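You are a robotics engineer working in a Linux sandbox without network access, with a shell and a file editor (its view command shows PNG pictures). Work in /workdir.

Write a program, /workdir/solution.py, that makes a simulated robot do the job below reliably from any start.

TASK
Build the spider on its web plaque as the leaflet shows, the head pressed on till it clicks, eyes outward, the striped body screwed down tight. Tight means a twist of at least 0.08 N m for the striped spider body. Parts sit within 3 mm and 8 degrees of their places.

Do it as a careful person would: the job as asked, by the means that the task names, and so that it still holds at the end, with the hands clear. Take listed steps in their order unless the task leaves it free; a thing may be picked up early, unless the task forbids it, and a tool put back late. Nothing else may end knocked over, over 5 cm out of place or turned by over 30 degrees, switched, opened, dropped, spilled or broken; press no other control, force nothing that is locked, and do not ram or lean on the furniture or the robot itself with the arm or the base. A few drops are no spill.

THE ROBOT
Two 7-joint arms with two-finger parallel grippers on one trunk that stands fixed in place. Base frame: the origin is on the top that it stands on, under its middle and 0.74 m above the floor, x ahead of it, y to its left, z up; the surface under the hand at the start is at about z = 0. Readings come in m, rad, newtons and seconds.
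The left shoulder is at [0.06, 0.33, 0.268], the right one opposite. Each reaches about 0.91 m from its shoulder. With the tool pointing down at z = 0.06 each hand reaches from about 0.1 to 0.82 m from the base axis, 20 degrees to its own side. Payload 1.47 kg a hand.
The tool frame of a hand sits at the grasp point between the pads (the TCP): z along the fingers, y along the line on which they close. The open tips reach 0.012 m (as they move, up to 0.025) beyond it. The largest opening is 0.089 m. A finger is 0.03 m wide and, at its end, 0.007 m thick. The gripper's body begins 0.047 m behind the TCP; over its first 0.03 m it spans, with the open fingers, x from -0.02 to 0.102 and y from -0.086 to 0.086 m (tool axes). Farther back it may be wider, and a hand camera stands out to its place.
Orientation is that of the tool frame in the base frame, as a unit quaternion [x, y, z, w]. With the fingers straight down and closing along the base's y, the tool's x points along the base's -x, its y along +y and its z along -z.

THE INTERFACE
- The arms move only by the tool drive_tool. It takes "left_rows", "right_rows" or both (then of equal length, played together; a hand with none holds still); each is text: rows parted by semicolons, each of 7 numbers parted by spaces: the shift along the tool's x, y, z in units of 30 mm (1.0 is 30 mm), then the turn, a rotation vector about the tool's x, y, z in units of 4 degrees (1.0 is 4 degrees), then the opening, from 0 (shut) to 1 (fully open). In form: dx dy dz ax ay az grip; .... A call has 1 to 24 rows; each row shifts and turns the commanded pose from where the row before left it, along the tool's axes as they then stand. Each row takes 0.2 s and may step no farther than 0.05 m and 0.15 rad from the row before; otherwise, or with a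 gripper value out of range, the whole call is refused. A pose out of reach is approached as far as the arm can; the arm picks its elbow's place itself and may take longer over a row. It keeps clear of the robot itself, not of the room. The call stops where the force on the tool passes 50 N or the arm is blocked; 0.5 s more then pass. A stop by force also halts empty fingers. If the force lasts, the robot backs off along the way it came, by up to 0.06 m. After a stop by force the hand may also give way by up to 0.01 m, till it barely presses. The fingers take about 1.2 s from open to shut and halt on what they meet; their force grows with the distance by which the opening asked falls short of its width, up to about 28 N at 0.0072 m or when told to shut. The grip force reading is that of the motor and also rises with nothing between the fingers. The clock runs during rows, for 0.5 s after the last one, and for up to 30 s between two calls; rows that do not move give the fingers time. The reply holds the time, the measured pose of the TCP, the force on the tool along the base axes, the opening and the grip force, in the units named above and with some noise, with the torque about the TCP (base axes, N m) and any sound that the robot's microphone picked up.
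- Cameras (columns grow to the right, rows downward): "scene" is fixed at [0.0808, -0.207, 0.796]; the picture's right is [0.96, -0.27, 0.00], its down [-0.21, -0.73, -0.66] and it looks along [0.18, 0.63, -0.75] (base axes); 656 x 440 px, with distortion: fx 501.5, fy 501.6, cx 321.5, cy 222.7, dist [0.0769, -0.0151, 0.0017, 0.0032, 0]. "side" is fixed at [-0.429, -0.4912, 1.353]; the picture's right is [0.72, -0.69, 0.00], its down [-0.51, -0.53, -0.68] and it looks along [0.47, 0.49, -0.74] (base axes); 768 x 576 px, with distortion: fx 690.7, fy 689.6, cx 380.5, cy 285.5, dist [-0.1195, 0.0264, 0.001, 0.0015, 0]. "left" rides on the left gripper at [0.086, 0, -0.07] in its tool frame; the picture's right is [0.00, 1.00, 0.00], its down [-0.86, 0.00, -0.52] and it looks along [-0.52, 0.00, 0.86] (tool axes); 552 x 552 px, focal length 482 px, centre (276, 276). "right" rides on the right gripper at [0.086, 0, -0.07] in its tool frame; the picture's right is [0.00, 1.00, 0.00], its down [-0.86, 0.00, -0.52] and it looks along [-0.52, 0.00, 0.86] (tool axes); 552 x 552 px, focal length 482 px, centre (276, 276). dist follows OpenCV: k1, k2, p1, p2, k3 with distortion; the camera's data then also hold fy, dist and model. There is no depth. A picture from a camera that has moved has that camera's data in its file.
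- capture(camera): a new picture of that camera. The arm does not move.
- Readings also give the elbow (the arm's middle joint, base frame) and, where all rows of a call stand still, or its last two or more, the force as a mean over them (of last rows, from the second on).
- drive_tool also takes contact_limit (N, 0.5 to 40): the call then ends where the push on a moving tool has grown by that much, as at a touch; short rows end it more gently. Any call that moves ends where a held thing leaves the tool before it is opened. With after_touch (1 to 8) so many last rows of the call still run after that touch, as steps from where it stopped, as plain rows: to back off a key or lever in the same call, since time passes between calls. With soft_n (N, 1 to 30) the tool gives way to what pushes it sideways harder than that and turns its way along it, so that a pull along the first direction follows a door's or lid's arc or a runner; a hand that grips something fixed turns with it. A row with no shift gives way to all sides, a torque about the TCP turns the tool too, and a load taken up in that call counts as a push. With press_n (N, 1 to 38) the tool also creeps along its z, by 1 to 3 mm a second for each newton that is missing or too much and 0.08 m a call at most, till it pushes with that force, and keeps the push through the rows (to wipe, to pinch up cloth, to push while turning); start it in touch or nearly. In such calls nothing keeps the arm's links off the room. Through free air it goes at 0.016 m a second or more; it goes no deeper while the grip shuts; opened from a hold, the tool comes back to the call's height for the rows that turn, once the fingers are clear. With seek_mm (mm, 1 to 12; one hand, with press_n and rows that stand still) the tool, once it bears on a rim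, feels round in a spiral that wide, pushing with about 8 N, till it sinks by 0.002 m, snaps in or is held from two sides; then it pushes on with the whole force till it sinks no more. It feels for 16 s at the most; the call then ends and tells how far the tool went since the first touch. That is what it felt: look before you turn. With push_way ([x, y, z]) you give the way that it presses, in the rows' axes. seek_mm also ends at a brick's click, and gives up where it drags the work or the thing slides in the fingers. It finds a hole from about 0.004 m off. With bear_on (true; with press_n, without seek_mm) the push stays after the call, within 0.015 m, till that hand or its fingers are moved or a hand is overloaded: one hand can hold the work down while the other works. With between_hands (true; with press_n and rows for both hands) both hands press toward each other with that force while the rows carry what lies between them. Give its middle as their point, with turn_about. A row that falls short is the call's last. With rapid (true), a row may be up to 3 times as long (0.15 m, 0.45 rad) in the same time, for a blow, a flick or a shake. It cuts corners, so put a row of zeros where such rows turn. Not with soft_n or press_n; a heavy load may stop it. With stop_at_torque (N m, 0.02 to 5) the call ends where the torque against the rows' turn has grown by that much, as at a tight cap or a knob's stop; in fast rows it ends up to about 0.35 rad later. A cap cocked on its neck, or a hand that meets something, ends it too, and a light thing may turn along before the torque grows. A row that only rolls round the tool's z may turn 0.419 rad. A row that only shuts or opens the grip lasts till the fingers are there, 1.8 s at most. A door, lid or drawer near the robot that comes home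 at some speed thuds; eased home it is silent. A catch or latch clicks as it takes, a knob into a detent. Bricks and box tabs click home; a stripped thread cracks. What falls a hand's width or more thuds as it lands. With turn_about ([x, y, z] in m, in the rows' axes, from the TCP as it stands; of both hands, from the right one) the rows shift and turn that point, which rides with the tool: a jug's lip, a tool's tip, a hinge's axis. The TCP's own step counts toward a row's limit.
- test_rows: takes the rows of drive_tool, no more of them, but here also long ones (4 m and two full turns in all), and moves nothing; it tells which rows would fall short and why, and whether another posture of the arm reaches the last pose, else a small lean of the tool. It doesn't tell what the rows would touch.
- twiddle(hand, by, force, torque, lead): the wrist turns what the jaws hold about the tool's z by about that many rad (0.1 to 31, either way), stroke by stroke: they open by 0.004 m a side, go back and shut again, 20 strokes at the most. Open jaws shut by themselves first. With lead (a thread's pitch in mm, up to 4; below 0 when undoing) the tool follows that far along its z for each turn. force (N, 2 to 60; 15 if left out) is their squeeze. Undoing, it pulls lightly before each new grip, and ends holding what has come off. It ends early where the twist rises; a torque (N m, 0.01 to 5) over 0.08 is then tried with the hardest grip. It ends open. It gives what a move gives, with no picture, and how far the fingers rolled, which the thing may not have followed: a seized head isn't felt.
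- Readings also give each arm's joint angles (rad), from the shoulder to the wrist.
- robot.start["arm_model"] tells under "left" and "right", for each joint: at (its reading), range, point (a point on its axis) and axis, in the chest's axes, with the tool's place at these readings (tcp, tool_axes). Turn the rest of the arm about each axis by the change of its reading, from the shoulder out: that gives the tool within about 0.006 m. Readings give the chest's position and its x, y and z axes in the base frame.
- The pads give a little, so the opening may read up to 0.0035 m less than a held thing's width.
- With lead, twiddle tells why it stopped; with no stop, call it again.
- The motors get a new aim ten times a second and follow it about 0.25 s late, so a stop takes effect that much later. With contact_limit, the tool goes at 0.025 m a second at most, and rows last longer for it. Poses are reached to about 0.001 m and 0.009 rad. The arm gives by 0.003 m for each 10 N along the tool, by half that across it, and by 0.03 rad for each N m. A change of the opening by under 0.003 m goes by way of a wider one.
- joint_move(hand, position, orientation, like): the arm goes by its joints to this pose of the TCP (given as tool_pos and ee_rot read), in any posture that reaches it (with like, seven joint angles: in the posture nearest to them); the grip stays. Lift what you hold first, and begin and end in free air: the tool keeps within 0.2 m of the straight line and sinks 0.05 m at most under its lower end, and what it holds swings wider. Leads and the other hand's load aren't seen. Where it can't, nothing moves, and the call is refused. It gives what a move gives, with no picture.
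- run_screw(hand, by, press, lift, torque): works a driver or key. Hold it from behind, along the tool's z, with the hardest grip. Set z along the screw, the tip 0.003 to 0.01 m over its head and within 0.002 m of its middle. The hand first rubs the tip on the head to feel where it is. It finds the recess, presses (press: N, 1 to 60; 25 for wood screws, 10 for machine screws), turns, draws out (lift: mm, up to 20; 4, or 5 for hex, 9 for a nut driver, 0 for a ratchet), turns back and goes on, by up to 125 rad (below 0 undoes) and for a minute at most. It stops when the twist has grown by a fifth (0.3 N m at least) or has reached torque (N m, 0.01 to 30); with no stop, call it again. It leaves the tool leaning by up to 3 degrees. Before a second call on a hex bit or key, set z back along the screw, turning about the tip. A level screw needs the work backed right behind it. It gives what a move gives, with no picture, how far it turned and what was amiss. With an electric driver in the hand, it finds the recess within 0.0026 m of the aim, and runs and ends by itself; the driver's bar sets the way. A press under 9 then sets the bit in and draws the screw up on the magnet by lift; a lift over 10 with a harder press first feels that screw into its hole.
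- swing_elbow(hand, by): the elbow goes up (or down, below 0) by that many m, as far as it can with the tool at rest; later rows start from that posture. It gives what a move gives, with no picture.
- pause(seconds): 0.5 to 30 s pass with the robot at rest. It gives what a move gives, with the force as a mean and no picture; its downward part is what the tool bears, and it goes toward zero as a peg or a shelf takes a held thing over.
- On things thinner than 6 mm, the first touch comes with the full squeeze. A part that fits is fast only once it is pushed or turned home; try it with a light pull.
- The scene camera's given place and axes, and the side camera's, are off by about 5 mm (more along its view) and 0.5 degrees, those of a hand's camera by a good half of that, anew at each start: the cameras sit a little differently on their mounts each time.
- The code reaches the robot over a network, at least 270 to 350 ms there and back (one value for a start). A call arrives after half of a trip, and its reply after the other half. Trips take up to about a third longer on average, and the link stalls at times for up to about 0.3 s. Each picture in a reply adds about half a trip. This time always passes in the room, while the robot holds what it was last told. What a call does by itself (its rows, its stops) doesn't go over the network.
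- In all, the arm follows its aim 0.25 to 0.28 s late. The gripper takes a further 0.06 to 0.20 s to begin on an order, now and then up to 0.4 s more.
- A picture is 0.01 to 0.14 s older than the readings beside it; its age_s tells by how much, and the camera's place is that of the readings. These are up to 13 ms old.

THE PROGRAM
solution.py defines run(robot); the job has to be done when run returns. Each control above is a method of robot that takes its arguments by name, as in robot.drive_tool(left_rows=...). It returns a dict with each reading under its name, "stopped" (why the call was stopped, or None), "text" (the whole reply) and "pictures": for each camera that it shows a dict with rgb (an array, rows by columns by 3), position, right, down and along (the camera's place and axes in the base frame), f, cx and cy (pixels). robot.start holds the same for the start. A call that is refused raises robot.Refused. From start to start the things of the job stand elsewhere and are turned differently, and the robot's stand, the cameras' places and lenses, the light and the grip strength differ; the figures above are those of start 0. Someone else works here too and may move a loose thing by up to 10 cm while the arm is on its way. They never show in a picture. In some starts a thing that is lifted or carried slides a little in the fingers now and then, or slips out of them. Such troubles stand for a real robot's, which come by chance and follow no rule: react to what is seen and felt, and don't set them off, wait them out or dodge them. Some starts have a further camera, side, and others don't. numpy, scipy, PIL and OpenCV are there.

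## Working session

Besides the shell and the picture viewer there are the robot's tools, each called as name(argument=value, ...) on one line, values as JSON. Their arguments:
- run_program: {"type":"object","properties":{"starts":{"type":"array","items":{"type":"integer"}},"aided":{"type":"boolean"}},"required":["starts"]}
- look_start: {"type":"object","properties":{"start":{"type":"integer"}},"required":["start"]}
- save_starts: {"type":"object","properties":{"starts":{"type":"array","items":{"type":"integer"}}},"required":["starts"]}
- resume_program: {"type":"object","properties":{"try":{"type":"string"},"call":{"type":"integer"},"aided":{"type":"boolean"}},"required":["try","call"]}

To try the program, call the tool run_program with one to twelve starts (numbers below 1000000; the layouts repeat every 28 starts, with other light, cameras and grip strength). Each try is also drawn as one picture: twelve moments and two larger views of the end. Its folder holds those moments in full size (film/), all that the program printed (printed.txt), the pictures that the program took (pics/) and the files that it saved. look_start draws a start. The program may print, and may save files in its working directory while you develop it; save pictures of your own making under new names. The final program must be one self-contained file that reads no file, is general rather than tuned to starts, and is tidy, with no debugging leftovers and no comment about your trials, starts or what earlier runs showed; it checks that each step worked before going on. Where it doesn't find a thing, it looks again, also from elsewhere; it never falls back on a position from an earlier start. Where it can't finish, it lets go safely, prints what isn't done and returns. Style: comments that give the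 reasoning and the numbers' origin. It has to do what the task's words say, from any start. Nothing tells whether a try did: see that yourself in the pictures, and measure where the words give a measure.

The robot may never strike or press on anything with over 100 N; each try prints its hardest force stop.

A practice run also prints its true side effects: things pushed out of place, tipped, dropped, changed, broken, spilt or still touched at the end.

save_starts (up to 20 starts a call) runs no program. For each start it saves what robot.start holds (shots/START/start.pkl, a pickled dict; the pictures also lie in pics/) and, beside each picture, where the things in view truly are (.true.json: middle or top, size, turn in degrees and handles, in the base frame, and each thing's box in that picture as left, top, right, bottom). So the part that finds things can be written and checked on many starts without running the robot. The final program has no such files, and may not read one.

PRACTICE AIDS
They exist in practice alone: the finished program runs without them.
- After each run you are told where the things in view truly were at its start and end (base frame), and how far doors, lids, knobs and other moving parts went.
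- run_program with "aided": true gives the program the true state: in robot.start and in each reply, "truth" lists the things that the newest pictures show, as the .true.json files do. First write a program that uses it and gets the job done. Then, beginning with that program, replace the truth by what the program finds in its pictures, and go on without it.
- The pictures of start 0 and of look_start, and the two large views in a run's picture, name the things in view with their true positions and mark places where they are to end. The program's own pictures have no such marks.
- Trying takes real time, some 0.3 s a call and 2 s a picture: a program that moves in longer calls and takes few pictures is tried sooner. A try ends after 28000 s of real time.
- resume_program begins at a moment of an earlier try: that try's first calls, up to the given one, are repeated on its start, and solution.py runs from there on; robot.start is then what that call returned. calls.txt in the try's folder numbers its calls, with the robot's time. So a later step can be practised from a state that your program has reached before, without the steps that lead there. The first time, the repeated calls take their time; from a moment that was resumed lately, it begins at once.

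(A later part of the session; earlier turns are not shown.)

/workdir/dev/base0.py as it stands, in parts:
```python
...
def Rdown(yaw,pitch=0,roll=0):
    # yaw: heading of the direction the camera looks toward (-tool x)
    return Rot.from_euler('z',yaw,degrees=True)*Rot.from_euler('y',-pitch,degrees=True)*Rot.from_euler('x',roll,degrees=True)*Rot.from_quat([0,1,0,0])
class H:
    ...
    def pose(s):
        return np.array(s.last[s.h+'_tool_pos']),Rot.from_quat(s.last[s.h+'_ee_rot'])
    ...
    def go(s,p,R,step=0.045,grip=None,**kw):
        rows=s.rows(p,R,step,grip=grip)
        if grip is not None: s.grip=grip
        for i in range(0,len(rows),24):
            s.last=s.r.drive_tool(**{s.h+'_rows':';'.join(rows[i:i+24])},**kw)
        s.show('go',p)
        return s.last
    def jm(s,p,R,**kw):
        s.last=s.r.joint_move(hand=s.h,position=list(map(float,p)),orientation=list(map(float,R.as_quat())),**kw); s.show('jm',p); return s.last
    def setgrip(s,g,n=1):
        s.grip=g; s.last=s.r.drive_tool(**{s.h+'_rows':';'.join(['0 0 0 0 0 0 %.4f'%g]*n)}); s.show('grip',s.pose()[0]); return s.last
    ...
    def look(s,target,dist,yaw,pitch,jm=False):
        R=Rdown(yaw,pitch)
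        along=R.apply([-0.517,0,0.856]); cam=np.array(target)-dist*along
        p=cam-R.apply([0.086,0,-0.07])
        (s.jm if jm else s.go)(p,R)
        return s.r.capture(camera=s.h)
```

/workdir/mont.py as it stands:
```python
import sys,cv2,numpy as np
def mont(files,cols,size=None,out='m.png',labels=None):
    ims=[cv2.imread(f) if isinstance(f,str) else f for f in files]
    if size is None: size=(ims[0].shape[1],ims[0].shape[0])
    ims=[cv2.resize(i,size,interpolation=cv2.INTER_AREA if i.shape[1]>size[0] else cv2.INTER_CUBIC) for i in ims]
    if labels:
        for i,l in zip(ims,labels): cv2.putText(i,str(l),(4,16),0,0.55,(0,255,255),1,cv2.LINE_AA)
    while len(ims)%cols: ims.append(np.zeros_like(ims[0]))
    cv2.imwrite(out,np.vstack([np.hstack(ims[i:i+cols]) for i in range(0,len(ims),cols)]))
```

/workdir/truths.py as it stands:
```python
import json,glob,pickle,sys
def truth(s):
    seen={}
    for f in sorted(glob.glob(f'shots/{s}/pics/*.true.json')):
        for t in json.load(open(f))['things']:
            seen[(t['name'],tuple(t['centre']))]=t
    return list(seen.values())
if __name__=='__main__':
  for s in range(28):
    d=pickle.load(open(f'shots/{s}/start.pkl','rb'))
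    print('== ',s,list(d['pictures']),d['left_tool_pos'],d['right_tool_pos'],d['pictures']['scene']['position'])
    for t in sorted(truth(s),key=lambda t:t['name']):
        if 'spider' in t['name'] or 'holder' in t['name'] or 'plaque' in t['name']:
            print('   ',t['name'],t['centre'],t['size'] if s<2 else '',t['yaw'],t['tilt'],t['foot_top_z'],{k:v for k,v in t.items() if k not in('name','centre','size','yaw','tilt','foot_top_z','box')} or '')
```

```bash
cd /workdir; cut -c1-600 runs/005_start0/printed.txt | head -34; ls runs/005_start0/pics/*.png | xargs -n1 basename | tr '\n' ' '; python3 -c "
from mont import *
import glob
fs=sorted(glob.glob('runs/005_start0/pics/*_left.png'))[1:]+sorted(glob.glob('runs/005_start0/pics/*_right.png'))[1:]
ims=[cv2.rotate(cv2.imread(f),cv2.ROTATE_180)[126:426,126:426] for f in fs]
mont(ims,5,(390,390),'pics/m0.png',[f[-13:-4] for f in fs])
"
```

```text
go right t=2.8 [ 0.35 -0.2   0.33] err [-0.3 -0.9 -0.9] F [0.3, -0.5, 0.2] T [-0.02, 0.0, 0.0] gap 0.0888 0.0 q [0.599, -0.557, -0.133, 2.255, -0.072, 1.44, -2.648] None []
pause right t=4.1 [ 0.35 -0.2   0.33] err [-0.3 -1.  -0.9] F [-0.4, -0.4, -0.2] T [0.0, -0.02, 0.01] gap 0.0888 0.1 q [0.599, -0.557, -0.133, 2.255, -0.072, 1.44, -2.648] None []
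pause right t=5.5 [ 0.35 -0.2   0.33] err [-0.3 -1.  -0.9] F [0.7, 0.1, -0.4] T [-0.03, 0.01, -0.01] gap 0.0888 0.0 q [0.599, -0.557, -0.133, 2.255, -0.072, 1.44, -2.648] None []
go left t=7.2 [0.33 0.34 0.3 ] err [-1.3 -0.2 -5.3] F [0.2, 0.3, 0.9] T [0.03, 0.01, 0.03] gap 0.0886 0.0 q [-0.677, -0.841, 0.442, 2.456, 0.323, 1.477, 2.738] None []
pause left t=8.6 [0.33 0.34 0.3 ] err [-1.2 -0.2 -5.4] F [0.1, -0.1, -0.4] T [-0.02, -0.03, -0.02] gap 0.0886 0.0 q [-0.679, -0.836, 0.44, 2.454, 0.323, 1.478, 2.738] None []
pause left t=9.9 [0.33 0.34 0.3 ] err [-1.2 -0.1 -5.4] F [0.7, -0.3, 0.9] T [-0.02, 0.02, -0.03] gap 0.0886 0.1 q [-0.679, -0.836, 0.44, 2.454, 0.323, 1.478, 2.738] None []
step left t=11.4 [0.33 0.34 0.3 ] err [-2.2 90.4 -2.8] F [-0.6, -0.8, 0.0] T [0.03, 0.01, 0.0] gap 0.0886 0.0 q [-0.777, -0.71, 0.302, 2.419, 0.199, 1.414, 2.566] None []
step left t=12.8 [0.33 0.34 0.3 ] err [ 0.7 -1.4 -0.6] F [-0.4, 0.7, -0.4] T [-0.04, 0.0, 0.0] gap 0.0886 0.0 q [-0.682, -0.831, 0.445, 2.435, 0.321, 1.489, 2.742] None []
step left t=14.9 [0.33 0.34 0.3 ] err [ 0.6 90.1 -2.7] F [-0.7, 0.6, -1.2] T [0.01, 0.0, 0.0] gap 0.0886 0.1 q [-0.78, -0.702, 0.311, 2.412, 0.201, 1.41, 2.569] None []
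pause left t=16.4 [0.33 0.34 0.3 ] err [ 0.6 90.1 -2.6] F [0.0, 0.2, -0.1] T [-0.02, -0.02, -0.02] gap 0.0886 0.1 q [-0.78, -0.702, 0.311, 2.412, 0.201, 1.41, 2.569] None []
pause left t=17.8 [0.33 0.34 0.3 ] err [ 0.6 90.2 -2.6] F [-0.3, 0.2, -0.5] T [-0.01, 0.0, -0.06] gap 0.0886 0.0 q [-0.78, -0.702, 0.311, 2.412, 0.201, 1.41, 2.569] None []
zero left t=19.7 [0.33 0.34 0.3 ] err [-0.2 91.5 -2.7] F [0.1, -0.7, 0.2] T [0.0, -0.02, 0.0] gap 0.0886 0.0 q [-0.78, -0.702, 0.307, 2.414, 0.199, 1.41, 2.566] None []
zero left t=20.7 [0.33 0.34 0.3 ] err [-0.2 91.4 -2.7] F [0.5, 0.8, 0.1] T [-0.01, -0.01, 0.0] gap 0.0886 0.3 q [-0.78, -0.702, 0.307, 2.414, 0.199, 1.41, 2.566] None []
zero left t=21.8 [0.33 0.34 0.3 ] err [-0.2 91.4 -2.7] F [0.2, -0.3, 0.4] T [-0.02, 0.0, 0.0] gap 0.0886 0.1 q [-0.78, -0.702, 0.307, 2.414, 0.199, 1.41, 2.566] None []
{'stopped': None, 'text': 'left hand would fall short: row 1, 2 (row 1: joint 4, 7 at its end (1 is at the shoulder); short by 0.033 m and 0.0 rad; no clear posture reaches the last pose from here)', 'left hand would fall short': 'row 1, 2 (row 1: joint 4, 7 at its end (1 is at the shoulder); short by 0.033 m and 0.0 rad; no clear posture reaches the last pose from here)', 'pictures': {}}
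{'stopped': None, 'text': 'every row is in reach', 'every row is in reach': '', 'pictures': {}}
{'stopped': None, 'text': "left hand would fall short: row 1, 2 (row 1: the arm would meet the robot's body; short by 0.0 m and 0.227 rad; another posture of the arm reaches the last pose)", 'left hand would fall short': "row 1, 2 (row 1: the arm would meet the robot's body; short by 0.0 m and 0.227 rad; another posture of the arm reaches the last pose)", 'pictures': {}}
{'stopped': None, 'text': 'every row is in reach', 'every row is in reach': '', 'pictures': {}}
go left t=25.4 [0.37 0.5  0.2 ] err [-0.1 -1.   2.4] F [0.6, 0.2, -0.8] T [-0.02, 0.03, 0.0] gap 0.0886 0.1 q [-1.398, -0.543, 0.812, 2.461, 0.428, 1.114, 3.068] None []
go left t=28.4 [0.3944 0.6133 0.0757] err [-11.  -63.   65.6] F [1.0, 0.5, 0.3] T [-0.02, 0.0, -0.02] gap 0.0886 0.0 q [-2.372, -0.485, 1.593, 2.204, 0.597, 1.278, 3.063] stopped in row 5 (left hand): the arm was blocked; the commanded pose is now the measured one []
go left t=33.2 [0.3879 0.5852 0.0784] err [-0.   1.3  1.1] F [0.4, 0.2, -0.2] T [0.0, 0.02, 0.0] gap 0.0886 0.0 q [-2.356, -0.937, 1.599, 2.332, 1.093, 1.136, 3.061] None []
go left t=38.2 [0.3784 0.5442 0.0876] err [ 2.5 10.2 -3.4] F [0.5, 0.5, -0.3] T [-0.01, -0.01, 0.0] gap 0.0886 0.1 q [-1.99, -1.778, 1.454, 2.583, 1.606, 1.48, 3.063] None []
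go left t=43.5 [0.3796 0.5716 0.0865] err [-0.4 -1.8 -0. ] F [0.5, -0.5, 0.2] T [-0.01, -0.02, -0.03] gap 0.0886 0.1 q [-2.206, -1.564, 1.405, 2.515, 1.569, 1.548, 2.251] None []
go left t=49.0 [0.3902 0.5697 0.0865] err [-5.6 -1.  -2.1] F [-0.4, -0.3, 0.9] T [0.02, 0.02, -0.03] gap 0.0886 0.1 q [-2.196, -1.714, 1.395, 2.454, 1.541, 1.616, 3.061] None []
go left t=53.3 [0.4628 0.5348 0.0843] err [-78.3  33.9   0.1] F [0.1, -1.1, 0.1] T [-0.02, -0.01, 0.0] gap 0.0886 0.0 q [-2.196, -1.712, 1.395, 2.454, 1.541, 1.616, 3.06] None []
go left t=58.5 [0.4403 0.5409 0.0843] err [-1.7 -0.9 -0.7] F [0.4, 0.0, 0.2] T [0.02, -0.02, 0.02] gap 0.0886 0.1 q [-2.0, -1.639, 1.478, 2.512, 1.696, 1.374, 2.639] None []
go left t=63.9 [0.4004 0.5518 0.0984] err [1.2 0.3 0.6] F [-0.2, 0.3, 0.0] T [-0.02, 0.0, 0.01] gap 0.0886 0.1 q [-2.136, -1.525, 1.391, 2.66, 1.831, 1.574, 1.662] None []
go left t=68.8 [0.4663 0.5635 0.0724] err [ 0.6  0.7 -2.2] F [0.6, -4.4, 2.2] T [0.37, -0.01, 0.13] gap 0.0886 0.1 q [-2.398, -1.555, 1.452, 2.114, 1.491, 1.662, 1.943] None []
go left t=73.5 [0.4948 0.5685 0.0597] err [-18.1  -5.4   9.4] F [-0.3, -1.2, 0.4] T [0.05, 0.06, -0.02] gap 0.0886 0.1 q [-2.491, -1.569, 1.45, 1.906, 1.347, 1.754, 2.046] stopped in row 3 (left hand): the force on the tool passed its limit at 50 N (the readings are from after the stop); the commanded pose is now the measured one []
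go left t=77.3 [0.37 0.5  0.25] err [ 0.  -2.4 -1.9] F [0.1, -0.1, -0.4] T [0.01, 0.0, -0.01] gap 0.0886 0.0 q [-2.189, -1.417, 0.96, 2.271, 1.038, 1.915, 1.682] None []
go right t=80.1 [0.35 0.   0.2 ] err [ 1.5 -0.6  0.2] F [-1.4, -0.3, -0.4] T [-0.01, 0.01, -0.02] gap 0.0888 0.0 q [0.74, -0.068, 0.105, 2.199, 0.009, 1.009, -2.302] None []
go right t=83.5 [0.3923 0.0436 0.0757] err [-0.7 -0.8 -0.1] F [-1.0, 0.2, 0.1] T [0.04, 0.02, -0.01] gap 0.0888 0.1 q [0.586, 0.55, 0.093, 1.763, 0.394, 1.215, -2.45] None []
go right t=89.2 [0.3642 0.0501 0.0784] err [-1.  -0.2 -0.1] F [-0.2, 0.4, -0.1] T [-0.02, 0.03, 0.02] gap 0.0888 0.1 q [0.874, 0.272, 0.023, 2.166, -0.005, 0.703, -2.012] None []
go right t=93.6 [0.3176 0.0609 0.0845] err [40.8 -9.4 -5.2] F [-0.6, 0.4, 0.6] T [-0.02, -0.05, -0.01] gap 0.0888 0.1 q [0.916, 0.253, 0.007, 2.196, -0.089, 0.67, -1.922] None []
000_left.png 000_right.png 000_scene.png 000_side.png 028_left.png 033_left.png 037_left.png 042_left.png 047_left.png 052_left.png 057_left.png 062_left.png 067_left.png 071_left.png 079_right.png 084_right.png 089_right.png 093_right.png 098_right.png 103_right.png 108_right.png 113_right.png 117_right.png 
```

View /workdir/pics/m0.png

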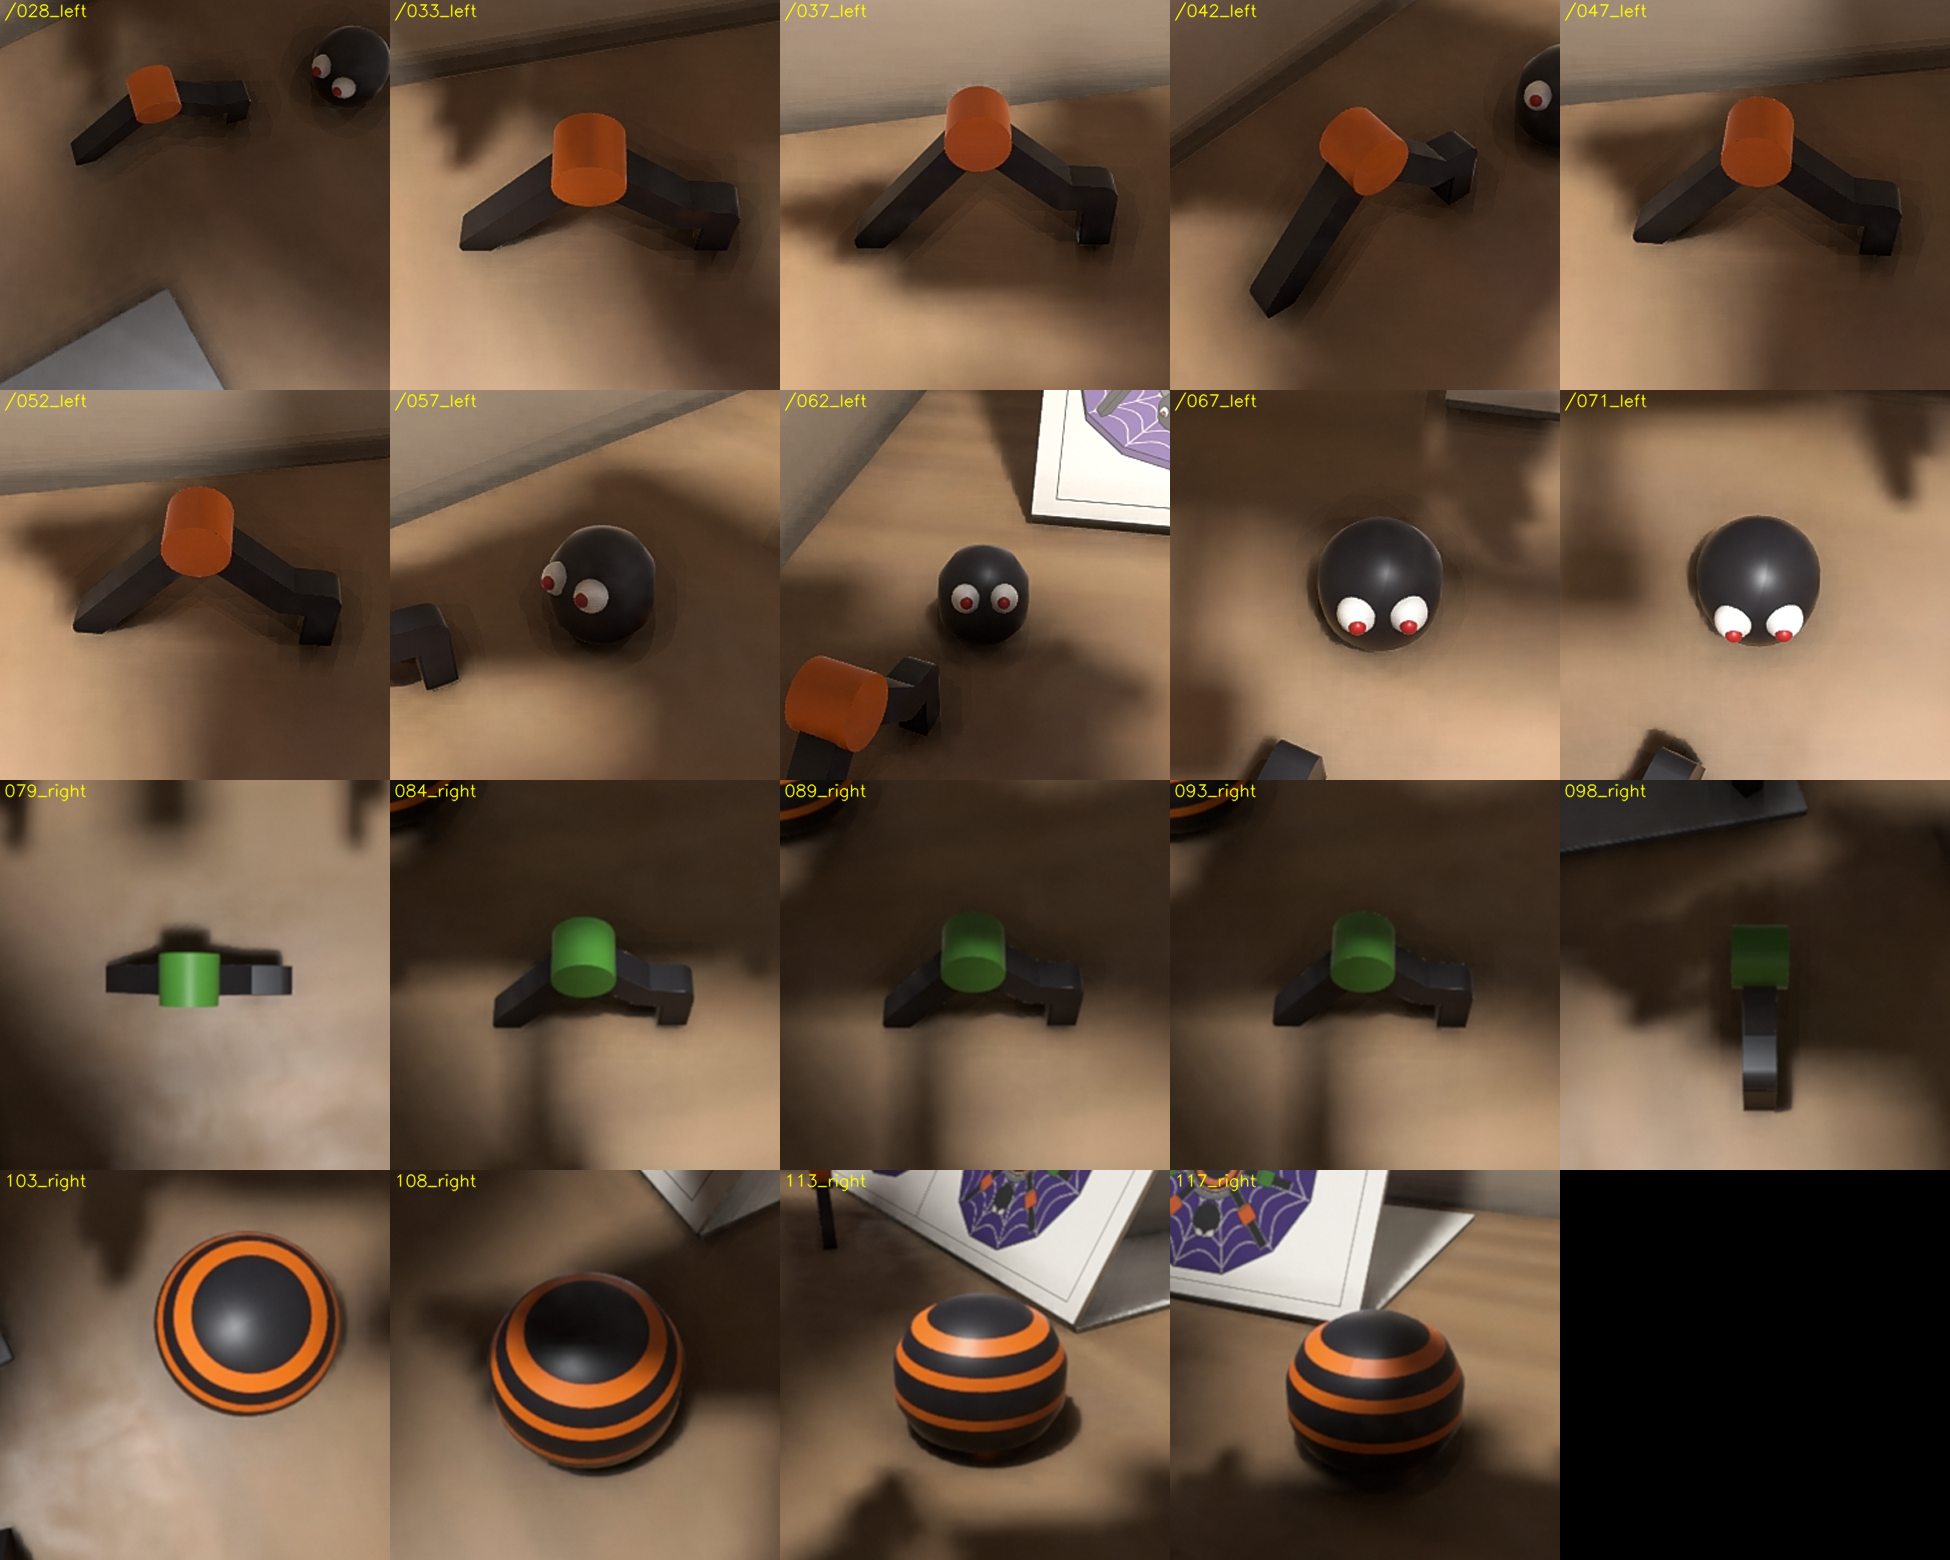

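View /workdir/runs/005_start0/film.png

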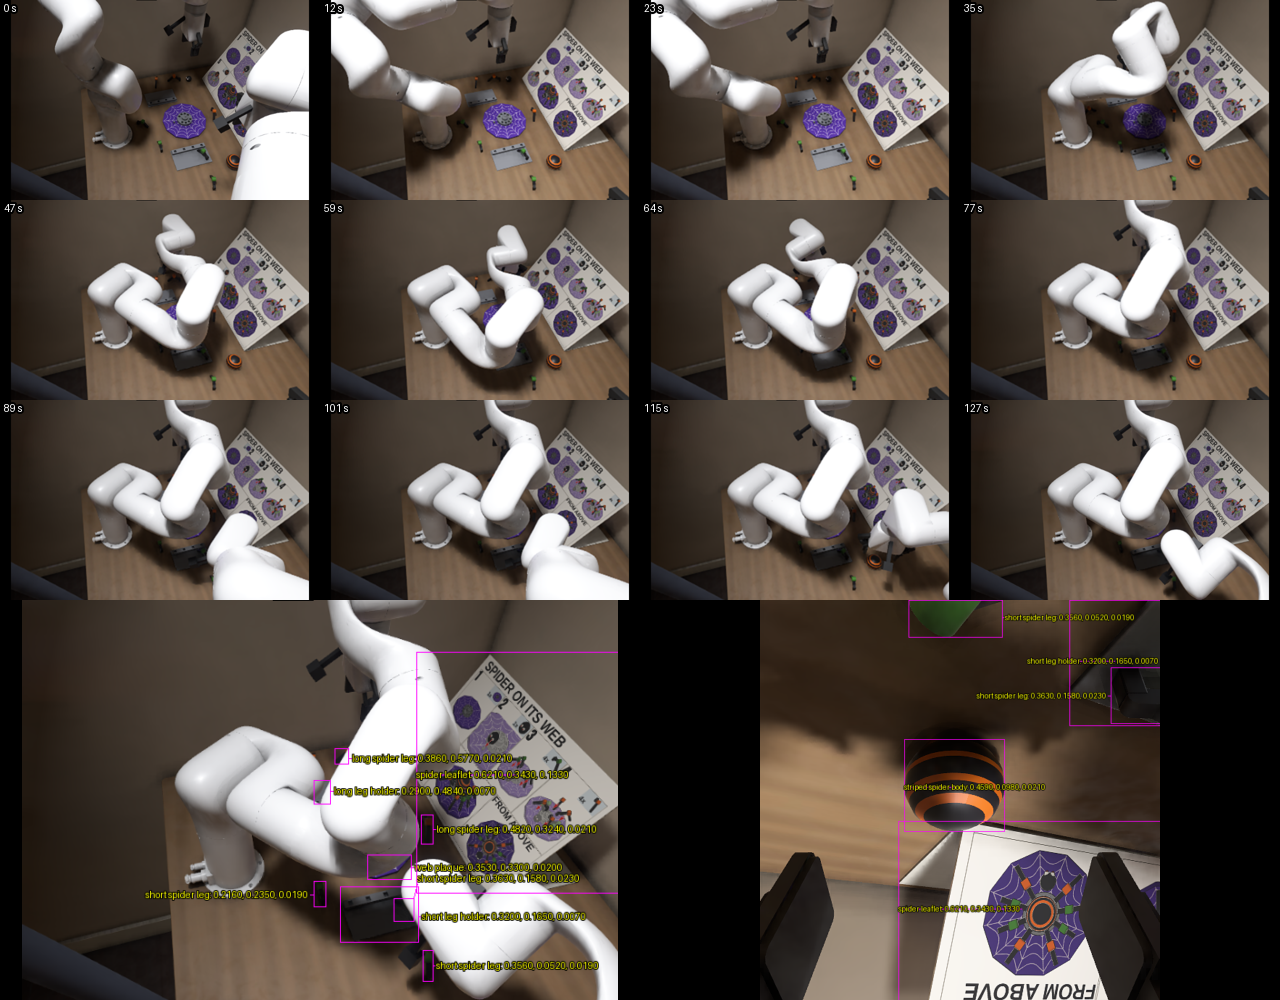

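```bash
cd /workdir
python3 - <<'E'
import pickle,numpy as np
from scipy.spatial.transform import Rotation as Rot
np.set_printoptions(precision=4,suppress=True)
for s in (0,8):
  d=pickle.load(open(f'shots/{s}/start.pkl','rb'))
  for h in ('left','right'):
    m=d['arm_model'][h]; P=np.array(m['point']);A=np.array(m['axis']);t=np.array(m['tcp']);X=np.array(m['tool_axes'])
    for i in range(7):
        R=Rot.from_rotvec(-m['at'][i]*A[i]/np.linalg.norm(A[i]))
        P[i+1:]=R.apply(P[i+1:]-P[i])+P[i]; A[i+1:]=R.apply(A[i+1:]); t=R.apply(t-P[i])+P[i]; X=R.apply(X)
    print(h);print(np.c_[P-P[0],A]);print(t-P[0],X.ravel())
E
python3 -c "
from mont import *
mont([f'shots/{s}/pics/000_side.png' for s in (2,4,8,17,26,12)],3,(660,495),'pics/m0.png',(2,4,8,17,26,12))
"; for s in $(seq 0 27); do python3 -c "
import json;d=json.load(open('shots/$s/pics/000_side.json'));print($s,d['position'],round(d['f']),end=' | ')"; done
```

```text
left
[[ 0.      0.      0.      0.      0.     -1.    ]
 [ 0.      0.      0.     -0.      1.      0.    ]
 [-0.     -0.      0.293   0.      0.     -1.    ]
 [ 0.0525  0.      0.293  -0.0001  1.     -0.    ]
 [-0.025   0.      0.6356  0.     -0.     -1.    ]
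 [-0.025   0.      0.6356 -0.0002  1.     -0.    ]
 [-0.1009  0.      0.7325 -0.0001  0.     -1.    ]]
[-0.1009  0.0001  0.8823] [-1.     -0.0003  0.0001  0.0003 -1.     -0.      0.0001 -0.      1.    ]
right
[[ 0.      0.      0.      0.      0.      1.    ]
 [ 0.      0.      0.      0.0001  1.      0.    ]
 [-0.      0.      0.293   0.      0.      1.    ]
 [ 0.0525 -0.      0.293   0.      1.      0.    ]
 [-0.025  -0.      0.6356  0.0001  0.      1.    ]
 [-0.025  -0.      0.6356  0.0001  1.      0.    ]
 [-0.101  -0.      0.7326  0.0001 -0.0001  1.    ]]
[-0.101  -0.0001  0.8824] [-1.      0.0001  0.0001 -0.0001 -1.     -0.0001  0.0001 -0.0001  1.    ]
left
[[ 0.      0.      0.      0.      0.     -1.    ]
 [ 0.      0.      0.      0.      1.      0.    ]
 [ 0.      0.      0.293   0.     -0.0001 -0.9999]
 [ 0.0525  0.      0.2931  0.      1.      0.    ]
 [-0.025   0.      0.6356 -0.      0.0001 -1.    ]
 [-0.025   0.      0.6356  0.0001  1.      0.    ]
 [-0.1011  0.      0.7326 -0.0001  0.     -1.    ]]
[-0.1011  0.      0.8824] [-1.      0.0001  0.0001 -0.0001 -1.     -0.      0.0001 -0.      1.    ]
right
[[ 0.      0.      0.      0.      0.      1.    ]
 [ 0.      0.      0.      0.      1.      0.    ]
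 [-0.      0.0001  0.2931  0.0001  0.      1.    ]
 [ 0.0526  0.      0.293  -0.      1.     -0.    ]
 [-0.0249 -0.      0.6354 -0.0001  0.      1.    ]
 [-0.0249 -0.      0.6354 -0.0001  1.     -0.    ]
 [-0.101  -0.      0.7324 -0.0001  0.      1.    ]]
[-0.101  -0.      0.8822] [-1.     -0.0002 -0.0001  0.0002 -1.      0.     -0.0001  0.      1.    ]
0 [-0.429, -0.4912, 1.353] 691 | 1 [0.4149, -0.6453, 0.9181] 691 | 2 [-0.0708, -0.2849, 0.7475] 620 | 3 [-0.4556, -0.5256, 1.3625] 691 | 4 [-0.3046, -0.3233, 0.5929] 688 | 5 [0.3737, -0.4366, 0.7258] 691 | 6 [-0.5321, -0.484, 1.4543] 691 | 7 [0.5985, -0.2602, 0.7448] 624 | 8 [-1.2226, -1.1523, 0.8764] 691 | 9 [0.3079, -0.6453, 1.5287] 691 | 10 [0.0948, 0.1326, 1.0278] 516 | 11 [-0.1911, -0.72, 1.2939] 691 | 12 [0.0222, 0.0345, 1.0231] 615 | 13 [0.0937, 0.4065, 1.0428] 633 | 14 [0.5748, 0.3941, 1.3643] 671 | 15 [0.4864, -0.7851, 0.8026] 691 | 16 [-0.2393, -0.3201, 0.7477] 598 | 17 [0.4156, -0.4094, 0.6626] 691 | 18 [-0.0329, -0.0677, 1.3182] 691 | 19 [-0.4374, -0.5811, 0.6863] 691 | 20 [0.0717, 0.1351, 1.0412] 691 | 21 [-0.0111, -0.039, 0.9921] 577 | 22 [-0.4279, -0.6405, 1.3978] 691 | 23 [-0.0157, -0.3079, 0.718] 691 | 24 [0.3115, 0.231, 1.0235] 535 | 25 [0.0476, -0.387, 0.687] 691 | 26 [0.0601, -0.1745, 0.9515] 499 | 27 [0.1126, 0.6263, 1.0173] 498 | 
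```

View /workdir/pics/m0.png

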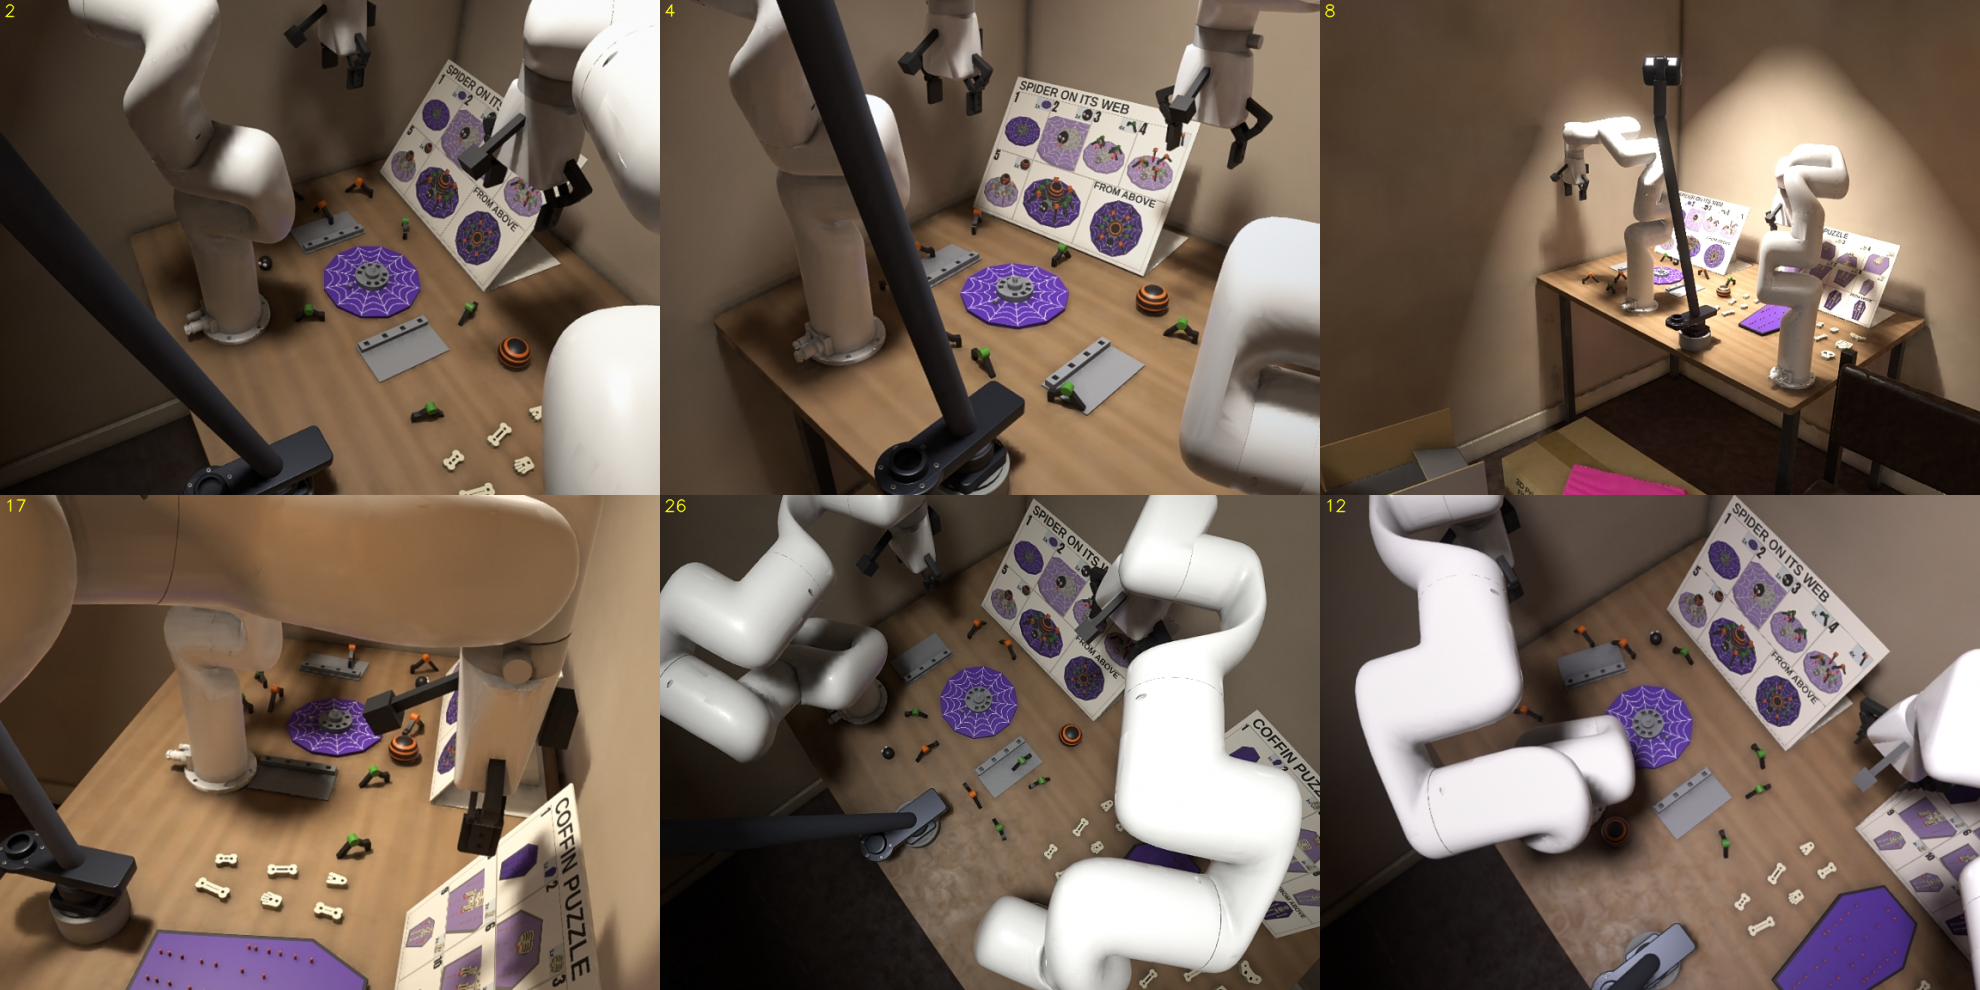

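```bash
cd /workdir; cat > dev/kin0.py <<'E'
import numpy as np, cv2
from scipy.spatial.transform import Rotation as Rot
PT=np.array([[0,0,0],[0,0,0],[0,0,.293],[.0525,0,.293],[-.025,0,.6355],[-.025,0,.6355],[-.101,0,.7325]])
AX=np.array([[0,0,1],[0,1,0],[0,0,1],[0,1,0],[0,0,1],[0,1,0],[0,0,1.]])
TCP=np.array([-.101,0,.8824]); TR=np.diag([-1,-1,1.])
SIGN={'left':np.array([-1,1,-1,1,-1,1,-1]),'right':np.ones(7)}
SH={'left':np.array([.06,.33,.268]),'right':np.array([.06,-.33,.268])}
def frames(h,q):
    R=np.eye(3);t=SH[h].copy();out=[(R,t)]
    for i in range(7):
        r=Rot.from_rotvec(AX[i]*q[i]*SIGN[h][i]).as_matrix()
        t=t+R@(PT[i]-r@PT[i]);R=R@r;out.append((R,t))
    out.append((R@TR,R@TCP+t))
    return out
def project(cam,P):
    d=np.atleast_2d(P)-np.array(cam['position'])
    x=d@np.array(cam['right']);y=d@np.array(cam['down']);z=d@np.array(cam['along'])
    x=x/z;y=y/z
    if 'dist' in cam:
        k1,k2,p1,p2,k3=cam['dist'];r2=x*x+y*y;g=1+k1*r2+k2*r2*r2+k3*r2**3
        x,y=x*g+2*p1*x*y+p2*(r2+2*x*x),y*g+p1*(r2+2*y*y)+2*p2*x*y
    return np.c_[cam['f']*x+cam['cx'],cam.get('fy',cam['f'])*y+cam['cy']],z
CAPS=[(0,(0,0,-.268),(0,0,-.11),.048),
(1,(0,0,-.11),(0,0,0),.048),(1,(0,0.0,0),(0,-.02,0),.055),
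(2,(0,-.075,0),(0,-.075,.08),.05),(2,(0,-.075,.08),(0,0,.15),.05),(2,(0,0,.15),(0,0,.19),.046),
(3,(0,0,.19),(0,0,.23),.046),(3,(0,0,.23),(.0525,0.02,.293),.048),
(4,(.0525,.065,.293),(.0,.065,.36),.045),(4,(0,.065,.36),(-.025,0,.42),.045),(4,(-.025,0,.42),(-.025,0,.47),.042),
(5,(-.025,0,.47),(-.025,0,.51),.042),(5,(-.025,0,.51),(-.025,-.06,.57),.03),(5,(-.025,-.06,.57),(-.025,-.06,.6355),.035),
(6,(-.025,-.02,.6355),(-.101,0,.6355),.042),(6,(-.101,0,.62),(-.101,0,.72),.042),
(8,(0,0,-.15),(0,0,-.07),.04),(8,(.086,0,-.075),(.086,0,-.075),.018),(8,(.086,0,-.075),(.03,0,-.12),.01),
(-1,(-.03,0,0),(-.03,0,.1),.05),(-1,(-.03,0,0.1),(-.15,0,.8),.025)]
def overlay(img,cam,qs,scale=1.5,caps=None):
    img=cv2.resize(img,None,fx=scale,fy=scale,interpolation=cv2.INTER_CUBIC)
    cols=[(255,0,0),(0,200,0),(0,0,255),(255,255,0),(255,0,255),(0,255,255),(0,128,255),(0,0,0),(128,255,128),(255,255,255)]
    for h,q in qs.items():
        F=frames(h,q)+[(np.eye(3),np.zeros(3))]
        for l in range(-1,9):
            m=np.zeros(img.shape[:2],np.uint8)
            for k,a,b,r in (caps or CAPS):
                if k!=l: continue
                R,t=F[k];P=np.linspace(a,b,20)@R.T+t
                uv,z=project(cam,P)
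                for p,zz in zip(uv,z):
                    if zz>0.1 and abs(p).max()<1500: cv2.circle(m,tuple(int(v*scale) for v in p),int(scale*cam['f']*r/zz),255,-1)
            cs,_=cv2.findContours(m,cv2.RETR_EXTERNAL,cv2.CHAIN_APPROX_NONE); cv2.drawContours(img,cs,-1,cols[l],1)
    return img
E
cat > dev/ov.py <<'E'
import sys;sys.path[:0]=['.','dev']
from kin0 import *; from mont import *; import pickle
ims=[]
for a in sys.argv[1:]:
    s,c=a.split(',');d=pickle.load(open(f'shots/{s}/start.pkl','rb'));cam=d['pictures'][c]
    img=(255*(cam['rgb'][...,::-1]/255.)**0.7).astype(np.uint8)
    ims.append(overlay(img,cam,{h:d[h+'_joint angles'] for h in('left','right')}))
mont(ims,2,(960,720),'pics/m0.png')
E
python3 dev/ov.py 0,side 14,scene 8,side 25,scene
```

```text
(no output)
```

View /workdir/pics/m0.png

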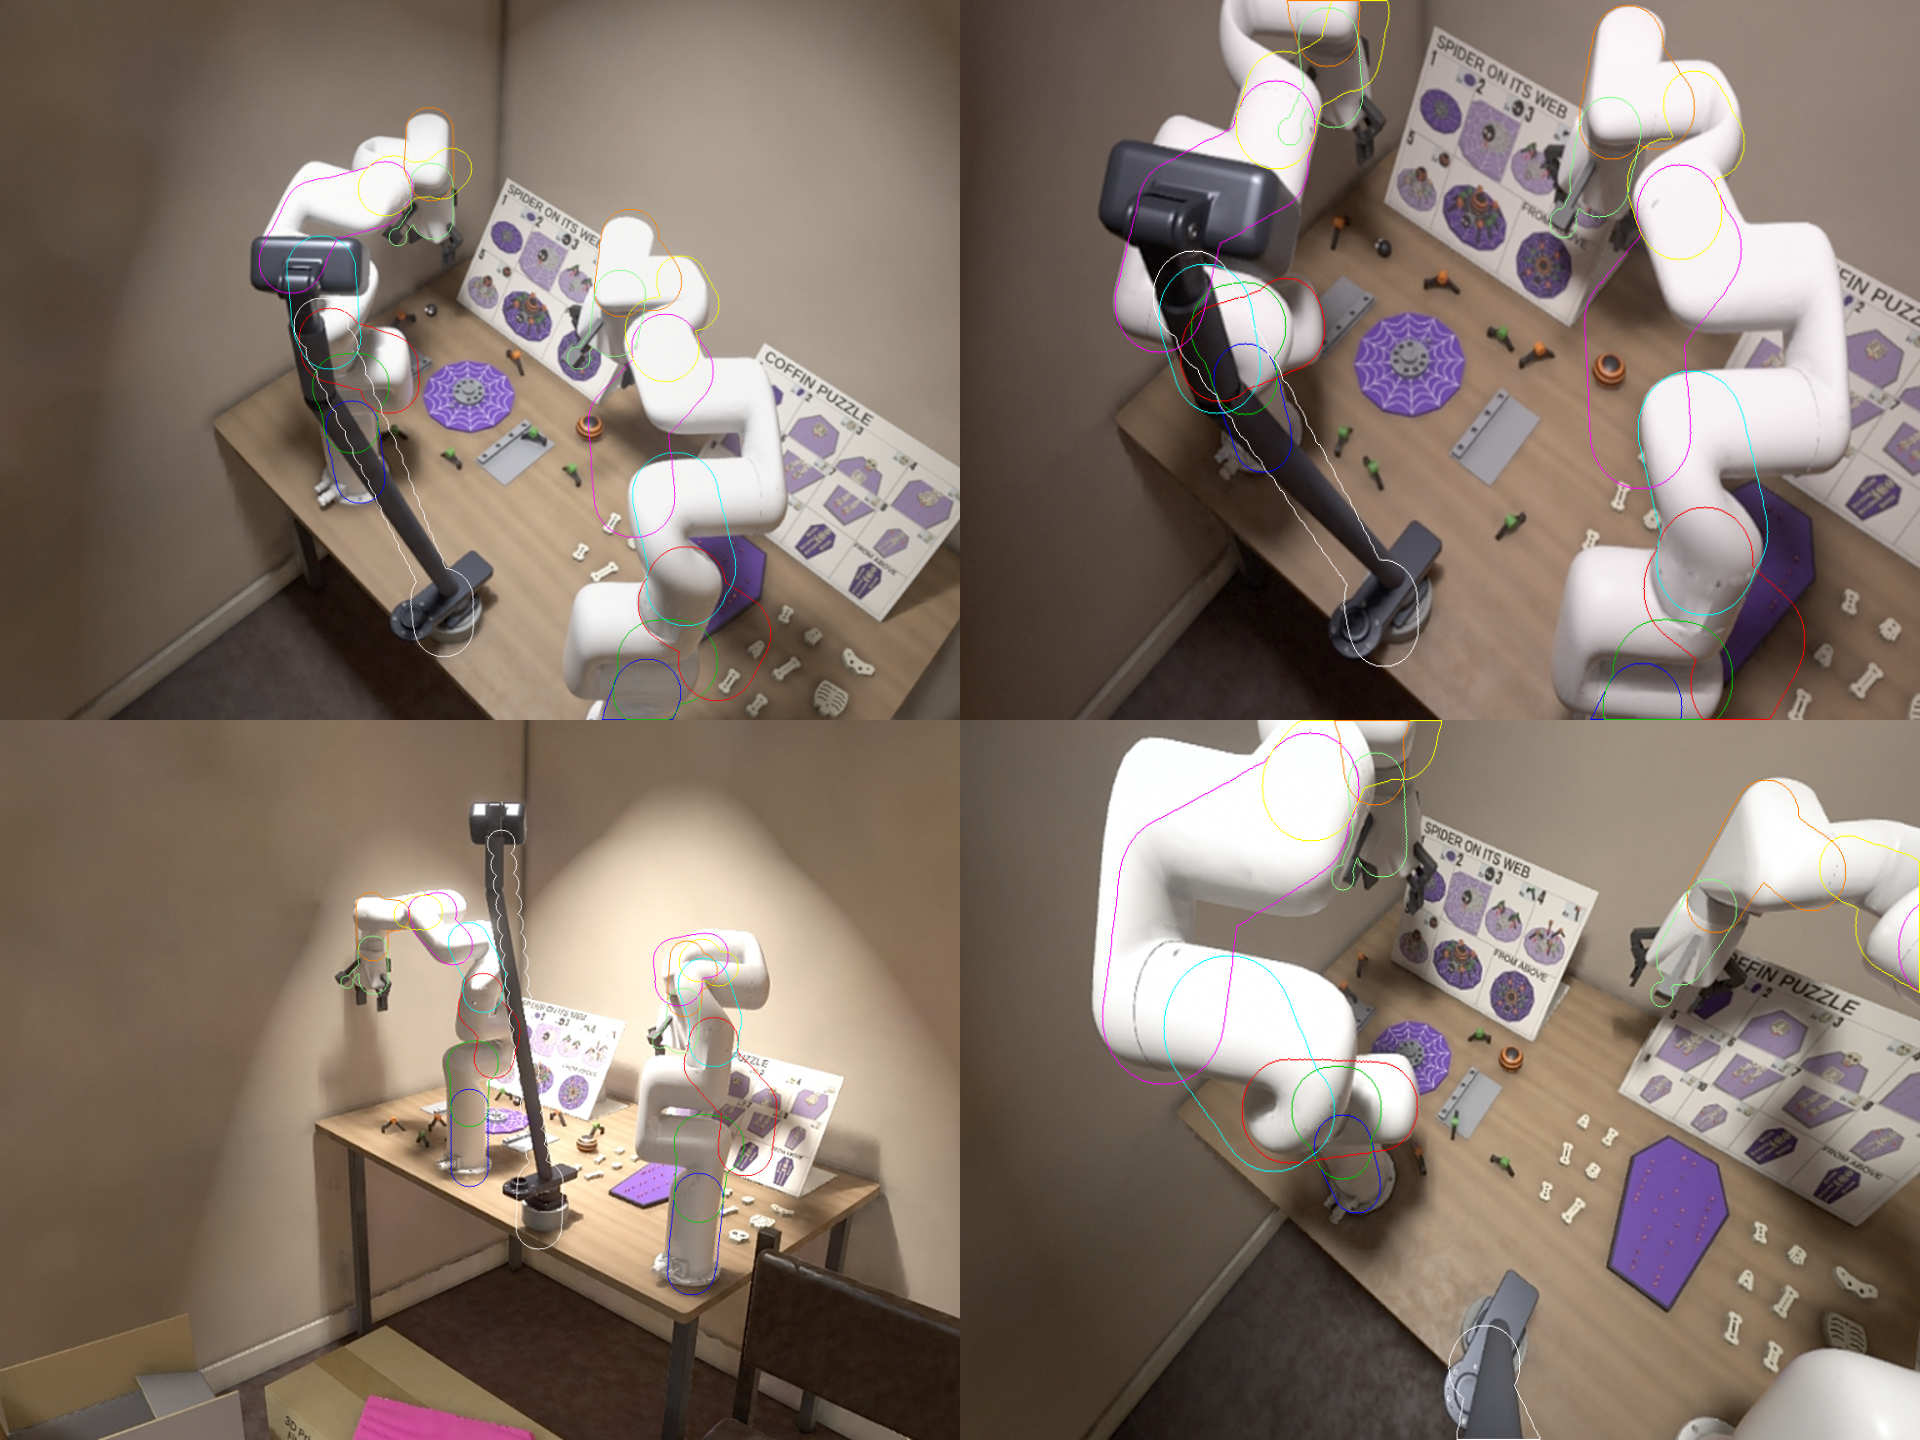

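```bash
cd /workdir; cat dev/base0.py > solution.py; cat >> solution.py <<'E'
import pickle
def run(robot):
    L=H(robot,'left'); Rr=H(robot,'right'); log=[]
    def shot(c):
        r=robot.pause(seconds=0.5); p=robot.capture(camera=c)['pictures'][c]; log.append((c,{k:v for k,v in r.items() if k!='pictures'},p))
    def Rcam(look,upz=True):
        # tool orientation whose camera looks along `look`
        yaw=np.degrees(np.arctan2(look[1],look[0])); pit=np.degrees(np.arccos(-look[2]/np.linalg.norm(look)))-31.1
        return Rdown(yaw,pit)
    Rr.go([0.35,-0.2,0.33],Rdown(0))
    L.jm([0.36,0.3,0.2],Rdown(0)); print(L.last['text'])
    R=Rcam([0,1,-0.05]); cam=np.array([0.36,-0.02,0.29])
    Rr.jm(cam-R.apply([0.086,0,-0.07]),R)
    shot('right')
    for yaw,g in [(0,0.3),(-90,0.3),(-90,1.0),(-90,0.15),(-180,0.15),(-270,0.3),(-270,0.0)]:
        try: L.jm([0.36,0.3,0.2],Rdown(yaw),like=list(L.last['left_joint angles'][:6])+[2.6+np.radians(yaw)])
        except robot.Refused as e: print('ref',e)
        L.setgrip(g); shot('right')
    R=Rcam([0,1,0.2]); cam=np.array([0.25,-0.2,0.35])
    try: Rr.jm(cam-R.apply([0.086,0,-0.07]),R)
    except robot.Refused as e: print('ref',e)
    shot('right')
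    # fine steps
    L.jm([0.36,0.3,0.08],Rdown(-90)); p0=L.pose()[0]
    for ax in range(3):
        for d in (0.5,0.5,0.5,0.5,-0.5,-0.5,-0.5,-0.5,2,-2):
            v=[0,0,0]; v[ax]=d/30
            L.last=robot.drive_tool(left_rows='%f %f %f 0 0 0 0'%tuple(v))
            print(ax,d,np.round(Rdown(-90).inv().apply(L.pose()[0]-p0)*1000,1),np.round(np.degrees((Rdown(-90).inv()*L.pose()[1]).as_rotvec()),2),L.last['left_joint angles'])
    pickle.dump(log,open('log.pkl','wb'))
E
```

```text
(no output)
```

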